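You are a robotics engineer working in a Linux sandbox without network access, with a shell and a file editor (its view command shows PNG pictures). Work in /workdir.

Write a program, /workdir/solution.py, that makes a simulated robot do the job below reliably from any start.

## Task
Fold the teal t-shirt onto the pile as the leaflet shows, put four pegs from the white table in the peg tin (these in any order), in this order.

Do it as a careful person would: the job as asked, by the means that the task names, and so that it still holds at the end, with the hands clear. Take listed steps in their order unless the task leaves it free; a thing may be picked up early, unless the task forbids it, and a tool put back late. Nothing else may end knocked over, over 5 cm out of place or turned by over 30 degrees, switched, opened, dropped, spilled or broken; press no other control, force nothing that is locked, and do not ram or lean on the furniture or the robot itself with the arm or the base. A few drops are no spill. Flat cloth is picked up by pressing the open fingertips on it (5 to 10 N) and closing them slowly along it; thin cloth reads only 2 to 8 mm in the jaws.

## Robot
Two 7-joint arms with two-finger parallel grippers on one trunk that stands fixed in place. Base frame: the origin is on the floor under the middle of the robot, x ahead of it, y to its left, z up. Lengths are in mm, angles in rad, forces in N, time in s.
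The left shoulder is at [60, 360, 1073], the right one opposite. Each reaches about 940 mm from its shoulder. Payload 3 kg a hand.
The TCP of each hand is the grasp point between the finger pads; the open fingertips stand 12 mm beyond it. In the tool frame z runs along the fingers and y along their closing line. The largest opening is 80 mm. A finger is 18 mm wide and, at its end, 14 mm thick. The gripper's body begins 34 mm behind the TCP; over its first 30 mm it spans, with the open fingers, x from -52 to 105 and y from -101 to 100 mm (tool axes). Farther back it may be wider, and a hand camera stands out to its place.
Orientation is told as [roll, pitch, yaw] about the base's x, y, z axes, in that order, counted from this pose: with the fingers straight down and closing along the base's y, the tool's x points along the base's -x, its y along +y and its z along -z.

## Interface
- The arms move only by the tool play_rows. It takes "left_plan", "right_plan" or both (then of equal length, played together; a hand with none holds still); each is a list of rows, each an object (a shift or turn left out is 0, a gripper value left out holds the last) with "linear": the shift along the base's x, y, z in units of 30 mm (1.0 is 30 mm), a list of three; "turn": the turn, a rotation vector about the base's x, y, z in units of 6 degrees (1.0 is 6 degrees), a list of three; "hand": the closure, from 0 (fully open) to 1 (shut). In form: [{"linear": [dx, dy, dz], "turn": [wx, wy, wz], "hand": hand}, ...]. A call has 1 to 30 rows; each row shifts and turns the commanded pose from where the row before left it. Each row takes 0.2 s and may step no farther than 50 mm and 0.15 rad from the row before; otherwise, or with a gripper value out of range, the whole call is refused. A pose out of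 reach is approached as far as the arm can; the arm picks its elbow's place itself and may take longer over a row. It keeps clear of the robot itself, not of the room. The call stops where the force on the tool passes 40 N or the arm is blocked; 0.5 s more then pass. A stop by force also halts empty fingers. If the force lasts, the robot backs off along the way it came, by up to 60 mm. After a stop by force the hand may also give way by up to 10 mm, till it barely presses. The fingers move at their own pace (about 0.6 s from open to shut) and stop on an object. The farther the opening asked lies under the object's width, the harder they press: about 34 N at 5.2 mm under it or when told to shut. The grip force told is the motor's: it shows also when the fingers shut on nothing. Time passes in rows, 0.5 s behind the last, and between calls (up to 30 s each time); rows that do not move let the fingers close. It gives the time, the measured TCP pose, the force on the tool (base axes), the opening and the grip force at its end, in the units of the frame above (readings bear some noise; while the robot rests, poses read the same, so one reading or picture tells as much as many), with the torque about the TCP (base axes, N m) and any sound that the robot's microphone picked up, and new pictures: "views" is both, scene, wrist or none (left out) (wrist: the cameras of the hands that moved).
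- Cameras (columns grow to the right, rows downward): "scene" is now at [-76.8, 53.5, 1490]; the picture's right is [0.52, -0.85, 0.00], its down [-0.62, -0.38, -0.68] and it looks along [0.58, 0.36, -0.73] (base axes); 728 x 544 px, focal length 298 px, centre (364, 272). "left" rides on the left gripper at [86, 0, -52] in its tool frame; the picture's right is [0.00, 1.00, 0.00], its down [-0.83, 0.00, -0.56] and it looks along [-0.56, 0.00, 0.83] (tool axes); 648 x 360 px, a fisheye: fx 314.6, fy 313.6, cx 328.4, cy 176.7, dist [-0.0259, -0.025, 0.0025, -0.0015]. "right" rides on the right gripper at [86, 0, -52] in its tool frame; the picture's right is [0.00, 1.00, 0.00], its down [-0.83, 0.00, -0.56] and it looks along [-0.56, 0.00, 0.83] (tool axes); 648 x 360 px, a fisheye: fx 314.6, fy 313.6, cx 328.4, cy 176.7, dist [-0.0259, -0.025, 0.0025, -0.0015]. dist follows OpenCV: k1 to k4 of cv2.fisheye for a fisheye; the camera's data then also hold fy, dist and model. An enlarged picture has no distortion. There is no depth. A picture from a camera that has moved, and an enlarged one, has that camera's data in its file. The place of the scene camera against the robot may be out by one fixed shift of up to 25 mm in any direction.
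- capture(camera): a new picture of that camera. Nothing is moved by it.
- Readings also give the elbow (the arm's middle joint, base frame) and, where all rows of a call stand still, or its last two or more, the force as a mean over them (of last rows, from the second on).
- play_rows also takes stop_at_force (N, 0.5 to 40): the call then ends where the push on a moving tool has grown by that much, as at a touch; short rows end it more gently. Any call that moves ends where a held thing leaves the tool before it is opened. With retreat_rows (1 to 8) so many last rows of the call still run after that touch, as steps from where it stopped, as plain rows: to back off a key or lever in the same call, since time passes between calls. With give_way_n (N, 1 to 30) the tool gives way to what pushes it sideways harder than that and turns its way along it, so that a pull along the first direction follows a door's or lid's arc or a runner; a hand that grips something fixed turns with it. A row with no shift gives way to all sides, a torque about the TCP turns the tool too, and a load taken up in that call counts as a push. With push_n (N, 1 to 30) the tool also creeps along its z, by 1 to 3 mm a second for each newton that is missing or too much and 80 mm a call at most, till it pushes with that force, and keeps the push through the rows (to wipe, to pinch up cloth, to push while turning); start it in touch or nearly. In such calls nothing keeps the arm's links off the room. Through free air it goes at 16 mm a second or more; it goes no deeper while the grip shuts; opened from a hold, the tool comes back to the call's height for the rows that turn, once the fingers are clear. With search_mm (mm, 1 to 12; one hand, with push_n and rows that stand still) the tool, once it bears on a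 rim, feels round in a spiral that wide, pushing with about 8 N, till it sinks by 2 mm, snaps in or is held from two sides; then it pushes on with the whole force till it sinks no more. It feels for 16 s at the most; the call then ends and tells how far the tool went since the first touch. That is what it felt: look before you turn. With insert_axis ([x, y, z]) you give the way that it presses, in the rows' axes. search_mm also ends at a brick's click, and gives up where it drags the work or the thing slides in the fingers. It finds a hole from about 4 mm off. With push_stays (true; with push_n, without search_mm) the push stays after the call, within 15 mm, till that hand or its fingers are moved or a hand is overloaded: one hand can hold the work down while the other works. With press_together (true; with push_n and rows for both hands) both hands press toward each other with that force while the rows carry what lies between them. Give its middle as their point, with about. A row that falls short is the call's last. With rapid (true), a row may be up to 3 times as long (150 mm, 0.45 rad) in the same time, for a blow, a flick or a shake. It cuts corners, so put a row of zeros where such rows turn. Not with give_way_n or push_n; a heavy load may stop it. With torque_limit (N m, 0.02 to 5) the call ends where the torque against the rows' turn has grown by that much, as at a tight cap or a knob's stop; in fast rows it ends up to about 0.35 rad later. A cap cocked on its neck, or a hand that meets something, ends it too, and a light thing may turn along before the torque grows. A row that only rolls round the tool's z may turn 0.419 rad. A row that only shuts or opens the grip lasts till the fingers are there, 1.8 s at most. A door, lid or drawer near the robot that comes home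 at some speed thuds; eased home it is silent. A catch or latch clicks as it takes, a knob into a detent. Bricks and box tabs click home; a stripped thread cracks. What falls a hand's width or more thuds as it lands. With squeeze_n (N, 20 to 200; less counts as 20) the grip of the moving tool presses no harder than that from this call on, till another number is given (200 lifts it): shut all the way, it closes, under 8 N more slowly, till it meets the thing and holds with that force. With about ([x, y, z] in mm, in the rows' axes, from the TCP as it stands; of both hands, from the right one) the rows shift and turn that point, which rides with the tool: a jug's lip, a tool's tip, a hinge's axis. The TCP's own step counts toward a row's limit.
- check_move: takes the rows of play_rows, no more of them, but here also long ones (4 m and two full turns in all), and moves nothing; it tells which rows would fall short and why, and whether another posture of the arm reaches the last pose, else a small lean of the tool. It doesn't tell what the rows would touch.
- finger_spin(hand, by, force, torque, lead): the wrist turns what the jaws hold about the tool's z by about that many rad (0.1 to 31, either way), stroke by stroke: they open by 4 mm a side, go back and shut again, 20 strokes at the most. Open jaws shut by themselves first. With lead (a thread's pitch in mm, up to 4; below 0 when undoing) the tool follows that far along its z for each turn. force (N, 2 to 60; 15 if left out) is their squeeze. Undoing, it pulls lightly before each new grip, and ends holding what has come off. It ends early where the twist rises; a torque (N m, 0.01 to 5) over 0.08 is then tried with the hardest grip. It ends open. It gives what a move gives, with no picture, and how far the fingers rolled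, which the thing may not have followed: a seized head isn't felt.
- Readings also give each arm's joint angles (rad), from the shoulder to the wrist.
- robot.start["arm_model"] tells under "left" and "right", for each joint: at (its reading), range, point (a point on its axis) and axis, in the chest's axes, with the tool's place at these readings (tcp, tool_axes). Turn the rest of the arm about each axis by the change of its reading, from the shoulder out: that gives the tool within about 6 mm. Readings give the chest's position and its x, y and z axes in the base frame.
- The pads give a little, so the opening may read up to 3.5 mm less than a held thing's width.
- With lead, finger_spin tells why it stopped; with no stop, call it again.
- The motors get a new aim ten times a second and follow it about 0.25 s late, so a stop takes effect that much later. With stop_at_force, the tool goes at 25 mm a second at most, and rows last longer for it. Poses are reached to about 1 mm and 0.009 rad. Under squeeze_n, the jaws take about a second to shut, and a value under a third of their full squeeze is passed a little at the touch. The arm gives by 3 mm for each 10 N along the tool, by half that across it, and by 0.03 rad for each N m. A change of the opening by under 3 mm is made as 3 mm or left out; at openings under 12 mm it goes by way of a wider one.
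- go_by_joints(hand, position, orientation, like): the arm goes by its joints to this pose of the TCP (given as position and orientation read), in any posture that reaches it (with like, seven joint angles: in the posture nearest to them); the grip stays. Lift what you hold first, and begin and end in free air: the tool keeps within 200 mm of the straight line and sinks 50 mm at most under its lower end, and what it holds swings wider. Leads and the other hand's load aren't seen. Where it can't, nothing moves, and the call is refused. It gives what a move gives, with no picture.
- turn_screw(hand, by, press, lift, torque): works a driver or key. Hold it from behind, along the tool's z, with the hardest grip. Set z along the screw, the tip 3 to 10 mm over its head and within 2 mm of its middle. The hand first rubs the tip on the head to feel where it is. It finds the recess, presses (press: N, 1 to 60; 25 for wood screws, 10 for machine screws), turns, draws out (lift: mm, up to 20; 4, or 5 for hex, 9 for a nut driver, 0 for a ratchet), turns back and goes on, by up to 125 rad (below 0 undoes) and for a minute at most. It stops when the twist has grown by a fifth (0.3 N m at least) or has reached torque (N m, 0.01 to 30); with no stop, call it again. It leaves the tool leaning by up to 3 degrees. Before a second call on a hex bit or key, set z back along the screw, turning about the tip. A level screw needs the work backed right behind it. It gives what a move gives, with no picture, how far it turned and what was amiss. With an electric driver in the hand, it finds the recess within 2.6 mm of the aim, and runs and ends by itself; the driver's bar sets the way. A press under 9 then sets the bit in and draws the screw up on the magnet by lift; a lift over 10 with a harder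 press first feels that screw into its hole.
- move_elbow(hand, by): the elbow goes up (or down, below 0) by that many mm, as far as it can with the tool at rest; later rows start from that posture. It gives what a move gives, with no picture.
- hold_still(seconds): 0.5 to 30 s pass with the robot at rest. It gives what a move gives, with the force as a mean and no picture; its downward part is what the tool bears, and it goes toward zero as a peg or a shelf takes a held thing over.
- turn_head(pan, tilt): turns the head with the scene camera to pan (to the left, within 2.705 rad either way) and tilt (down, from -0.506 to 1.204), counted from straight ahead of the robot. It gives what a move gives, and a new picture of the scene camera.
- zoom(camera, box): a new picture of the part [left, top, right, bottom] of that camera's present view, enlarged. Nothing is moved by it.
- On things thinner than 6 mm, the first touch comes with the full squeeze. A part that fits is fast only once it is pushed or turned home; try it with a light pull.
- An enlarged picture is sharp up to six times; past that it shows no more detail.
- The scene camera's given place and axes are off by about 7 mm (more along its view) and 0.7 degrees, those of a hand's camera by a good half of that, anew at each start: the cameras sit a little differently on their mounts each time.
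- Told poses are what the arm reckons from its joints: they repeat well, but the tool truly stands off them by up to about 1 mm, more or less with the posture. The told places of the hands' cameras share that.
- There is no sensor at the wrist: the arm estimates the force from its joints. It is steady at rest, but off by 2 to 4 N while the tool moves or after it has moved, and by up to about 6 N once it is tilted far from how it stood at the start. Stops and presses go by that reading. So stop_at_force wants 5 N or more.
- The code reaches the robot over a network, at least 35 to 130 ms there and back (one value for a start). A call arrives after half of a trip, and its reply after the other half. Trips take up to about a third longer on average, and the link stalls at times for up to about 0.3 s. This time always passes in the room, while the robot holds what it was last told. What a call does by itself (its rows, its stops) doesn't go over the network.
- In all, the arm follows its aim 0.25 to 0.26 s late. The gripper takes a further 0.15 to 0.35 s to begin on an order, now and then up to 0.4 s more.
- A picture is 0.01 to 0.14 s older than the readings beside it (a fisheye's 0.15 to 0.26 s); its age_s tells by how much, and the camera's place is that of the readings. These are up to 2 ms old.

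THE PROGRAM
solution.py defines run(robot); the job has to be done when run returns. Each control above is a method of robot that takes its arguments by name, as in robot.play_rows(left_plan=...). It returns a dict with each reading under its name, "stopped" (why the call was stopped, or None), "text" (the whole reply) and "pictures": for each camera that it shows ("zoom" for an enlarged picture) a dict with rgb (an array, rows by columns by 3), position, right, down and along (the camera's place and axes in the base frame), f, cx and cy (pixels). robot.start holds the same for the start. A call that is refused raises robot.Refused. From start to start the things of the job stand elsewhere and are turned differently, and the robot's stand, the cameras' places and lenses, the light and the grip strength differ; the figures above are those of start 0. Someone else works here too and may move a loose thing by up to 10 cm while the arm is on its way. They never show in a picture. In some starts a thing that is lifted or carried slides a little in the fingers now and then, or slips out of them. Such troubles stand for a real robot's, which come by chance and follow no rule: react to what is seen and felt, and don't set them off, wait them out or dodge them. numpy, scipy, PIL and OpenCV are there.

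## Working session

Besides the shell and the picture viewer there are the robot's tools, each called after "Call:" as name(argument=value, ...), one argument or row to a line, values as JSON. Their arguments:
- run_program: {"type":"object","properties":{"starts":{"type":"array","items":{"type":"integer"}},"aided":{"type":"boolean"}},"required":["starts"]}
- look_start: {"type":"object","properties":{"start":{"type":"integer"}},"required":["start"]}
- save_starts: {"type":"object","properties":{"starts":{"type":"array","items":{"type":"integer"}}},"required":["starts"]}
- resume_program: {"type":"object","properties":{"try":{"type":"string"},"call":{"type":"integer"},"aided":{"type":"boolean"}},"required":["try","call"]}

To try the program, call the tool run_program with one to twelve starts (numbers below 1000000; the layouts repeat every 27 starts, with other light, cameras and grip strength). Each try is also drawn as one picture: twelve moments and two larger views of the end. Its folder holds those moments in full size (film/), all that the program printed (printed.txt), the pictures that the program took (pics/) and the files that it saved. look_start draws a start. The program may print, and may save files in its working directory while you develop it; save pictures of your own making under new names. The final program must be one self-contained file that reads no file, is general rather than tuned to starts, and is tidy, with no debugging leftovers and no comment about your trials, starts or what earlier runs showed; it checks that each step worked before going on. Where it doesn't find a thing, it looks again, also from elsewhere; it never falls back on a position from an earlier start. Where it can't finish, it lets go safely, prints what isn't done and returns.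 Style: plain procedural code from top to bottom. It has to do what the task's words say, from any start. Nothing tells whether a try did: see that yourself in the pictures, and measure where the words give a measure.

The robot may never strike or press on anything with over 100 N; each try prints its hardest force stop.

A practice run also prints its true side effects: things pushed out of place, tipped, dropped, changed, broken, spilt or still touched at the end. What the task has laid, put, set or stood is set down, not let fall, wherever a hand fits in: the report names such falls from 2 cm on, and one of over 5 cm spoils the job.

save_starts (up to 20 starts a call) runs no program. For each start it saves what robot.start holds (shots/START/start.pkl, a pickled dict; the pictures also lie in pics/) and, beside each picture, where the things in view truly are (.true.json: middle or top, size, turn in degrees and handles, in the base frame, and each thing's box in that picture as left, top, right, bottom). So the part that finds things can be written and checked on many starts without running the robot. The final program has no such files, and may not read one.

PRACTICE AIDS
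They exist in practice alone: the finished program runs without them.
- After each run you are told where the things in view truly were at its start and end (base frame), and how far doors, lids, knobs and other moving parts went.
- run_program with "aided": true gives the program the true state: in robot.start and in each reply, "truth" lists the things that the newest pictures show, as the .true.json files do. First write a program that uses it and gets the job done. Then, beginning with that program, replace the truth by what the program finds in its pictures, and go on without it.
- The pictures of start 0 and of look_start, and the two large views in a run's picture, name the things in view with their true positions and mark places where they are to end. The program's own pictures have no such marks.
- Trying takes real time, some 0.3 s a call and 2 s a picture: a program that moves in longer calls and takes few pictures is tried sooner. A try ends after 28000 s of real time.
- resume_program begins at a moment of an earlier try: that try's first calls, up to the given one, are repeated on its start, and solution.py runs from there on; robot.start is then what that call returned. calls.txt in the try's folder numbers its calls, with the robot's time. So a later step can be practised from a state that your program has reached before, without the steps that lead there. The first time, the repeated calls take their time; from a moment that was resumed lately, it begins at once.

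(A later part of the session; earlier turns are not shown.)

Call:
run_program(
  starts=[1,4,14,18,2,5,10,19,3,7,16,17],
  aided=true,
)

```text
start 1: the program ran to its end; ended at 306 s after 198 calls; force stops 0; side effects: none; picture: runs/033_start1/film.png
truly, at the start (base frame, mm): teal t-shirt middle [620.0, 13.0, 763.0], its own corners (two of the hem, then the upper outer ends) [[590.0, 12.0, 750.0], [579.0, -6.0, 741.0], [659.0, -44.0, 741.0], [537.0, 77.0, 741.0]], the middle of its top edge [673.0, 47.0, 742.0], 22% lying open; peg middle [526.0, 206.0, 748.0], turned -7.0 degrees; peg tin inside top [945.0, 468.0, 744.0], turned -127.0 degrees; peg middle [642.0, 486.0, 748.0], turned 3.0 degrees; peg middle [484.0, -655.0, 748.0], turned 176.0 degrees; peg middle [587.0, -147.0, 748.0], turned -152.0 degrees; folded yellow t-shirt middle [645.0, -339.0, 771.0], turned -101.0 degrees; folded red t-shirt middle [641.0, -351.0, 750.0], turned -103.0 degrees
truly, at the end (base frame, mm): teal t-shirt middle [559.0, 107.0, 755.0], its own corners (two of the hem, then the upper outer ends) [[472.0, 258.0, 743.0], [434.0, 26.0, 743.0], [515.0, 76.0, 753.0], [567.0, 123.0, 774.0]], the middle of its top edge [471.0, 154.0, 742.0], 35% lying open; peg middle [500.0, 450.0, 748.0], turned 11.0 degrees; peg tin inside top [945.0, 468.0, 744.0], turned -127.0 degrees; peg middle [512.0, 371.0, 748.0], turned 1.0 degrees; peg middle [484.0, -655.0, 748.0], turned 176.0 degrees; peg middle [642.0, 486.0, 748.0], turned 3.0 degrees

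start 4: the program ran to its end; ended at 331 s after 212 calls; force stops 1, the hardest at 40 N; side effects: none; picture: runs/033_start4/film.png
truly, at the start (base frame, mm): teal t-shirt middle [570.0, -30.0, 763.0], its own corners (two of the hem, then the upper outer ends) [[540.0, -24.0, 751.0], [525.0, -39.0, 741.0], [594.0, -95.0, 741.0], [504.0, 52.0, 741.0]], the middle of its top edge [629.0, -10.0, 742.0], 22% lying open; peg middle [548.0, 400.0, 748.0], turned -118.0 degrees; peg tin inside top [717.0, 497.0, 744.0], turned 167.0 degrees; peg middle [441.0, -687.0, 748.0], turned -12.0 degrees; peg middle [453.0, -266.0, 748.0], turned -146.0 degrees; peg middle [504.0, 290.0, 748.0], turned 93.0 degrees; folded yellow t-shirt middle [620.0, -441.0, 771.0], turned -90.0 degrees; folded red t-shirt middle [619.0, -451.0, 750.0], turned -93.0 degrees; peg tin middle [717.0, 497.0, 762.0], turned 167.0 degrees
truly, at the end (base frame, mm): teal t-shirt middle [673.0, 4.0, 749.0], its own corners (two of the hem, then the upper outer ends) [[866.0, 152.0, 742.0], [851.0, -155.0, 752.0], [538.0, -50.0, 758.0], [540.0, 93.0, 750.0]], the middle of its top edge [478.0, -3.0, 742.0], 62% lying open; peg middle [486.0, 457.0, 748.0], turned -166.0 degrees; peg tin inside top [717.0, 497.0, 744.0], turned 167.0 degrees; peg middle [461.0, 363.0, 748.0], turned 0.0 degrees; peg middle [548.0, 400.0, 748.0], turned -118.0 degrees; peg middle [441.0, -687.0, 748.0], turned -12.0 degrees; folded yellow t-shirt middle [620.0, -441.0, 771.0], turned -90.0 degrees; folded red t-shirt middle [619.0, -451.0, 750.0], turned -93.0 degrees

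start 14: the program ran to its end; ended at 255 s after 171 calls; force stops 0; side effects: none; picture: runs/033_start14/film.png
truly, at the start (base frame, mm): teal t-shirt middle [686.0, 42.0, 763.0], its own corners (two of the hem, then the upper outer ends) [[656.0, 38.0, 751.0], [647.0, 19.0, 741.0], [730.0, -12.0, 741.0], [598.0, 98.0, 741.0]], the middle of its top edge [736.0, 80.0, 742.0], 23% lying open; peg middle [483.0, -610.0, 748.0], turned -93.0 degrees; peg tin inside top [880.0, 602.0, 744.0], turned -88.0 degrees; peg middle [561.0, 358.0, 748.0], turned 149.0 degrees; peg middle [585.0, -426.0, 748.0], turned -21.0 degrees; peg middle [634.0, 528.0, 748.0], turned -64.0 degrees; folded yellow t-shirt middle [776.0, -316.0, 771.0], turned -89.0 degrees; folded red t-shirt middle [775.0, -324.0, 750.0], turned -91.0 degrees; leaflet middle [932.0, 94.0, 873.0], turned -92.0 degrees
truly, at the end (base frame, mm): teal t-shirt middle [494.0, 4.0, 756.0], its own corners (two of the hem, then the upper outer ends) [[384.0, 150.0, 742.0], [388.0, -112.0, 750.0], [495.0, -8.0, 755.0], [496.0, 1.0, 764.0]], the middle of its top edge [390.0, 14.0, 742.0], 32% lying open; peg middle [483.0, -610.0, 748.0], turned -93.0 degrees; peg tin inside top [880.0, 602.0, 744.0], turned -88.0 degrees; peg middle [561.0, 358.0, 748.0], turned 149.0 degrees; peg middle [585.0, -426.0, 748.0], turned -21.0 degrees; peg middle [634.0, 528.0, 748.0], turned -64.0 degrees

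start 18: the program ran to its end; ended at 318 s after 198 calls; force stops 0; side effects: none; picture: runs/033_start18/film.png
truly, at the start (base frame, mm): teal t-shirt middle [667.0, 35.0, 763.0], its own corners (two of the hem, then the upper outer ends) [[637.0, 37.0, 751.0], [624.0, 20.0, 741.0], [700.0, -26.0, 741.0], [590.0, 107.0, 741.0]], the middle of its top edge [723.0, 64.0, 742.0], 22% lying open; peg middle [610.0, 158.0, 748.0], turned 4.0 degrees; peg tin inside top [777.0, 492.0, 744.0], turned -145.0 degrees; peg middle [681.0, -166.0, 748.0], turned -13.0 degrees; peg middle [463.0, 531.0, 748.0], turned -79.0 degrees; peg middle [636.0, -517.0, 748.0], turned -142.0 degrees; folded yellow t-shirt middle [736.0, -319.0, 771.0], turned -95.0 degrees; folded red t-shirt middle [734.0, -332.0, 750.0], turned -98.0 degrees
truly, at the end (base frame, mm): teal t-shirt middle [438.0, -56.0, 751.0], its own corners (two of the hem, then the upper outer ends) [[374.0, 37.0, 664.0], [376.0, -107.0, 762.0], [432.0, -75.0, 759.0], [445.0, -63.0, 771.0]], the middle of its top edge [360.0, -83.0, 701.0], 27% lying open; peg middle [503.0, 428.0, 748.0], turned 9.0 degrees; peg middle [499.0, -449.0, 748.0], turned -12.0 degrees; peg middle [636.0, -517.0, 748.0], turned -142.0 degrees; folded yellow t-shirt middle [736.0, -319.0, 771.0], turned -95.0 degrees; folded red t-shirt middle [734.0, -332.0, 750.0], turned -98.0 degrees

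start 2: the program ran to its end; ended at 274 s after 184 calls; force stops 0; side effects: none; picture: runs/033_start2/film.png
truly, at the start (base frame, mm): teal t-shirt middle [666.0, -84.0, 763.0], its own corners (two of the hem, then the upper outer ends) [[637.0, -75.0, 751.0], [620.0, -88.0, 741.0], [681.0, -152.0, 741.0], [612.0, 5.0, 741.0]], the middle of its top edge [727.0, -72.0, 742.0], 23% lying open; peg middle [529.0, -646.0, 748.0], turned 30.0 degrees; peg tin inside top [806.0, 178.0, 744.0], turned -22.0 degrees; peg middle [752.0, -691.0, 748.0], turned 36.0 degrees; peg middle [540.0, 223.0, 748.0], turned -169.0 degrees; peg middle [609.0, 521.0, 748.0], turned -126.0 degrees; peg tin middle [806.0, 178.0, 762.0], turned -22.0 degrees; folded yellow t-shirt middle [782.0, -418.0, 771.0], turned -122.0 degrees; folded red t-shirt middle [775.0, -420.0, 750.0], turned -125.0 degrees
truly, at the end (base frame, mm): teal t-shirt middle [516.0, -69.0, 755.0], its own corners (two of the hem, then the upper outer ends) [[405.0, 33.0, 742.0], [430.0, -151.0, 768.0], [542.0, -71.0, 758.0], [505.0, -47.0, 766.0]], the middle of its top edge [399.0, -63.0, 742.0], 33% lying open; peg middle [498.0, 450.0, 748.0], turned -170.0 degrees; peg tin inside top [806.0, 178.0, 744.0], turned -21.0 degrees; peg middle [752.0, -691.0, 748.0], turned 36.0 degrees; peg middle [529.0, -646.0, 748.0], turned 30.0 degrees; peg middle [609.0, 521.0, 748.0], turned -126.0 degrees

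start 5: the program ran to its end; ended at 374 s after 237 calls; force stops 1, the hardest at 45 N; side effects: none; picture: runs/033_start5/film.png
truly, at the start (base frame, mm): teal t-shirt middle [587.0, 81.0, 764.0], its own corners (two of the hem, then the upper outer ends) [[557.0, 79.0, 751.0], [547.0, 61.0, 741.0], [629.0, 25.0, 741.0], [506.0, 142.0, 757.0]], the middle of its top edge [641.0, 117.0, 746.0], 22% lying open; peg middle [693.0, 130.0, 748.0], turned -152.0 degrees; peg tin inside top [870.0, 494.0, 744.0], turned 17.0 degrees; peg middle [555.0, -198.0, 748.0], turned -35.0 degrees; peg middle [495.0, 120.0, 748.0], turned 58.0 degrees; peg middle [449.0, -481.0, 748.0], turned 51.0 degrees; folded yellow t-shirt middle [677.0, -390.0, 771.0], turned -112.0 degrees; folded red t-shirt middle [671.0, -393.0, 750.0], turned -114.0 degrees
truly, at the end (base frame, mm): teal t-shirt middle [672.0, 17.0, 749.0], its own corners (two of the hem, then the upper outer ends) [[861.0, 173.0, 752.0], [867.0, -108.0, 754.0], [594.0, 16.0, 764.0], [587.0, 8.0, 785.0]], the middle of its top edge [468.0, -17.0, 742.0], 58% lying open; peg middle [498.0, 450.0, 748.0], turned 11.0 degrees; peg tin inside top [870.0, 494.0, 744.0], turned 17.0 degrees; peg middle [480.0, -375.0, 748.0], turned 179.0 degrees; peg middle [588.0, 357.0, 748.0], turned -49.0 degrees; peg middle [449.0, -481.0, 748.0], turned 51.0 degrees

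start 10: the program ran to its end; ended at 334 s after 204 calls; force stops 0; side effects: none; picture: runs/033_start10/film.png
truly, at the start (base frame, mm): teal t-shirt middle [620.0, 13.0, 763.0], its own corners (two of the hem, then the upper outer ends) [[590.0, 12.0, 750.0], [579.0, -6.0, 741.0], [659.0, -44.0, 741.0], [537.0, 77.0, 741.0]], the middle of its top edge [673.0, 47.0, 742.0], 22% lying open; peg middle [498.0, -87.0, 748.0], turned 31.0 degrees; peg tin inside top [807.0, 218.0, 744.0], turned -4.0 degrees; peg middle [480.0, 295.0, 748.0], turned -29.0 degrees; peg middle [654.0, -150.0, 748.0], turned -174.0 degrees; peg middle [669.0, 159.0, 748.0], turned -167.0 degrees; folded yellow t-shirt middle [728.0, -390.0, 771.0], turned -95.0 degrees; folded red t-shirt middle [726.0, -403.0, 750.0], turned -97.0 degrees; peg tin middle [807.0, 218.0, 762.0], turned -4.0 degrees
truly, at the end (base frame, mm): teal t-shirt middle [542.0, -172.0, 754.0], its own corners (two of the hem, then the upper outer ends) [[491.0, -79.0, 762.0], [502.0, -204.0, 758.0], [542.0, -226.0, 760.0], [493.0, -135.0, 754.0]], the middle of its top edge [449.0, -229.0, 742.0], 32% lying open; peg middle [500.0, 450.0, 748.0], turned -168.0 degrees; peg tin inside top [807.0, 218.0, 744.0], turned -4.0 degrees; peg middle [537.0, 375.0, 748.0], turned -178.0 degrees; peg middle [480.0, 536.0, 748.0], turned -156.0 degrees; peg middle [480.0, 295.0, 748.0], turned -29.0 degrees

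start 19: the program ran to its end; ended at 289 s after 184 calls; force stops 0; side effects: none; picture: runs/033_start19/film.png
truly, at the start (base frame, mm): teal t-shirt middle [617.0, 45.0, 763.0], its own corners (two of the hem, then the upper outer ends) [[590.0, 32.0, 751.0], [588.0, 10.0, 741.0], [676.0, 9.0, 741.0], [515.0, 69.0, 741.0]], the middle of its top edge [652.0, 97.0, 742.0], 23% lying open; peg middle [507.0, -423.0, 748.0], turned -50.0 degrees; peg tin inside top [864.0, 603.0, 744.0], turned -126.0 degrees; peg middle [575.0, -510.0, 748.0], turned -128.0 degrees; peg middle [642.0, 319.0, 748.0], turned -103.0 degrees; peg middle [526.0, 577.0, 748.0], turned -66.0 degrees; folded yellow t-shirt middle [750.0, -284.0, 771.0], turned -120.0 degrees; folded red t-shirt middle [743.0, -286.0, 750.0], turned -123.0 degrees
truly, at the end (base frame, mm): teal t-shirt middle [526.0, 17.0, 758.0], its own corners (two of the hem, then the upper outer ends) [[431.0, 118.0, 754.0], [447.0, -45.0, 765.0], [548.0, 9.0, 762.0], [500.0, 75.0, 749.0]], the middle of its top edge [423.0, -1.0, 742.0], 28% lying open; peg middle [501.0, 451.0, 748.0], turned 12.0 degrees; peg tin inside top [864.0, 603.0, 744.0], turned -126.0 degrees; peg middle [575.0, -510.0, 748.0], turned -128.0 degrees; peg middle [526.0, 577.0, 748.0], turned -66.0 degrees; peg middle [507.0, -423.0, 748.0], turned -50.0 degrees

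start 3: the program did not end by itself; ended at 330 s after 205 calls; force stops 0; side effects: the physics blew up; child tee is still touched; picture: runs/033_start3/film.png
truly, at the start (base frame, mm): teal t-shirt middle [702.0, -48.0, 763.0], its own corners (two of the hem, then the upper outer ends) [[673.0, -45.0, 751.0], [659.0, -62.0, 741.0], [734.0, -110.0, 741.0], [628.0, 26.0, 741.0]], the middle of its top edge [759.0, -21.0, 742.0], 22% lying open; peg middle [538.0, 247.0, 748.0], turned 112.0 degrees; peg tin inside top [855.0, 344.0, 744.0], turned 74.0 degrees; peg middle [496.0, -105.0, 748.0], turned -82.0 degrees; peg middle [599.0, -276.0, 748.0], turned 164.0 degrees; peg middle [641.0, 416.0, 748.0], turned -99.0 degrees; folded yellow t-shirt middle [640.0, -432.0, 771.0], turned -106.0 degrees; folded red t-shirt middle [635.0, -440.0, 750.0], turned -109.0 degrees; leaflet middle [999.0, -143.0, 873.0], turned -88.0 degrees

start 7: the program ran to its end; ended at 267 s after 163 calls; force stops 0; side effects: none; picture: runs/033_start7/film.png
truly, at the start (base frame, mm): teal t-shirt middle [654.0, 48.0, 763.0], its own corners (two of the hem, then the upper outer ends) [[625.0, 46.0, 751.0], [614.0, 27.0, 741.0], [695.0, -8.0, 741.0], [570.0, 109.0, 741.0]], the middle of its top edge [706.0, 84.0, 742.0], 22% lying open; peg middle [539.0, 265.0, 748.0], turned 53.0 degrees; peg tin inside top [826.0, 376.0, 744.0], turned 29.0 degrees; peg middle [510.0, -486.0, 748.0], turned -9.0 degrees; peg middle [642.0, 470.0, 748.0], turned -162.0 degrees; peg middle [450.0, -228.0, 748.0], turned 154.0 degrees; folded yellow t-shirt middle [665.0, -319.0, 771.0], turned -76.0 degrees; folded red t-shirt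 middle [667.0, -321.0, 750.0], turned -78.0 degrees; leaflet middle [963.0, -13.0, 873.0], turned -82.0 degrees
truly, at the end (base frame, mm): teal t-shirt middle [645.0, 16.0, 750.0], its own corners (two of the hem, then the upper outer ends) [[513.0, -43.0, 749.0], [748.0, -146.0, 788.0], [462.0, -49.0, 741.0], [676.0, 181.0, 746.0]], the middle of its top edge [602.0, 167.0, 747.0], 48% lying open; peg middle [499.0, 450.0, 748.0], turned 11.0 degrees; peg tin inside top [826.0, 376.0, 744.0], turned 29.0 degrees; peg middle [518.0, 372.0, 748.0], turned -178.0 degrees; peg middle [642.0, 470.0, 748.0], turned -162.0 degrees; peg middle [510.0, -486.0, 748.0], turned -9.0 degrees

start 16: the program ran to its end; ended at 352 s after 207 calls; force stops 0; side effects: none; picture: runs/033_start16/film.png
truly, at the start (base frame, mm): teal t-shirt middle [570.0, -31.0, 763.0], its own corners (two of the hem, then the upper outer ends) [[540.0, -27.0, 751.0], [526.0, -42.0, 741.0], [598.0, -94.0, 741.0], [500.0, 47.0, 741.0]], the middle of its top edge [628.0, -7.0, 742.0], 22% lying open; peg middle [638.0, -215.0, 748.0], turned 179.0 degrees; peg middle [536.0, -655.0, 748.0], turned 88.0 degrees; peg middle [592.0, 190.0, 748.0], turned -26.0 degrees; peg middle [583.0, 337.0, 748.0], turned -89.0 degrees; folded yellow t-shirt middle [667.0, -464.0, 771.0], turned -63.0 degrees; folded red t-shirt middle [669.0, -475.0, 750.0], turned -66.0 degrees; leaflet middle [915.0, -17.0, 873.0], turned -89.0 degrees
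truly, at the end (base frame, mm): teal t-shirt middle [469.0, -35.0, 754.0], its own corners (two of the hem, then the upper outer ends) [[428.0, -14.0, 773.0], [358.0, -166.0, 738.0], [491.0, 10.0, 752.0], [453.0, -31.0, 761.0]], the middle of its top edge [359.0, -47.0, 721.0], 30% lying open; peg middle [499.0, 449.0, 748.0], turned 12.0 degrees; peg tin inside top [910.0, 453.0, 744.0], turned 18.0 degrees; peg middle [500.0, 366.0, 748.0], turned -179.0 degrees; peg middle [583.0, 337.0, 748.0], turned -89.0 degrees; peg middle [536.0, -655.0, 748.0], turned 88.0 degrees

start 17: the program ran to its end; ended at 194 s after 130 calls; force stops 0; side effects: none; picture: runs/033_start17/film.png
truly, at the start (base frame, mm): teal t-shirt middle [715.0, -99.0, 763.0], its own corners (two of the hem, then the upper outer ends) [[687.0, -89.0, 751.0], [669.0, -101.0, 741.0], [728.0, -168.0, 741.0], [663.0, -9.0, 741.0]], the middle of its top edge [777.0, -89.0, 742.0], 22% lying open; peg middle [619.0, -360.0, 748.0], turned -179.0 degrees; peg tin inside top [786.0, 402.0, 744.0], turned -89.0 degrees; peg middle [691.0, -286.0, 748.0], turned -102.0 degrees; peg middle [502.0, -26.0, 748.0], turned -93.0 degrees; peg middle [785.0, 173.0, 748.0], turned 162.0 degrees; peg tin middle [786.0, 402.0, 762.0], turned -89.0 degrees
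truly, at the end (base frame, mm): teal t-shirt middle [719.0, -12.0, 747.0], its own corners (two of the hem, then the upper outer ends) [[668.0, -210.0, 755.0], [717.0, -248.0, 742.0], [535.0, 50.0, 741.0], [616.0, 116.0, 756.0]], the middle of its top edge [755.0, 182.0, 742.0], 53% lying open; peg middle [506.0, 450.0, 748.0], turned -169.0 degrees; peg tin inside top [786.0, 402.0, 744.0], turned -89.0 degrees; peg middle [516.0, 370.0, 748.0], turned 2.0 degrees; peg middle [618.0, 425.0, 748.0], turned -173.0 degrees; peg middle [619.0, -360.0, 748.0], turned -179.0 degrees; folded yellow t-shirt middle [637.0, -520.0, 771.0], turned -77.0 degrees; folded red t-shirt middle [639.0, -522.0, 750.0], turned -79.0 degrees
```

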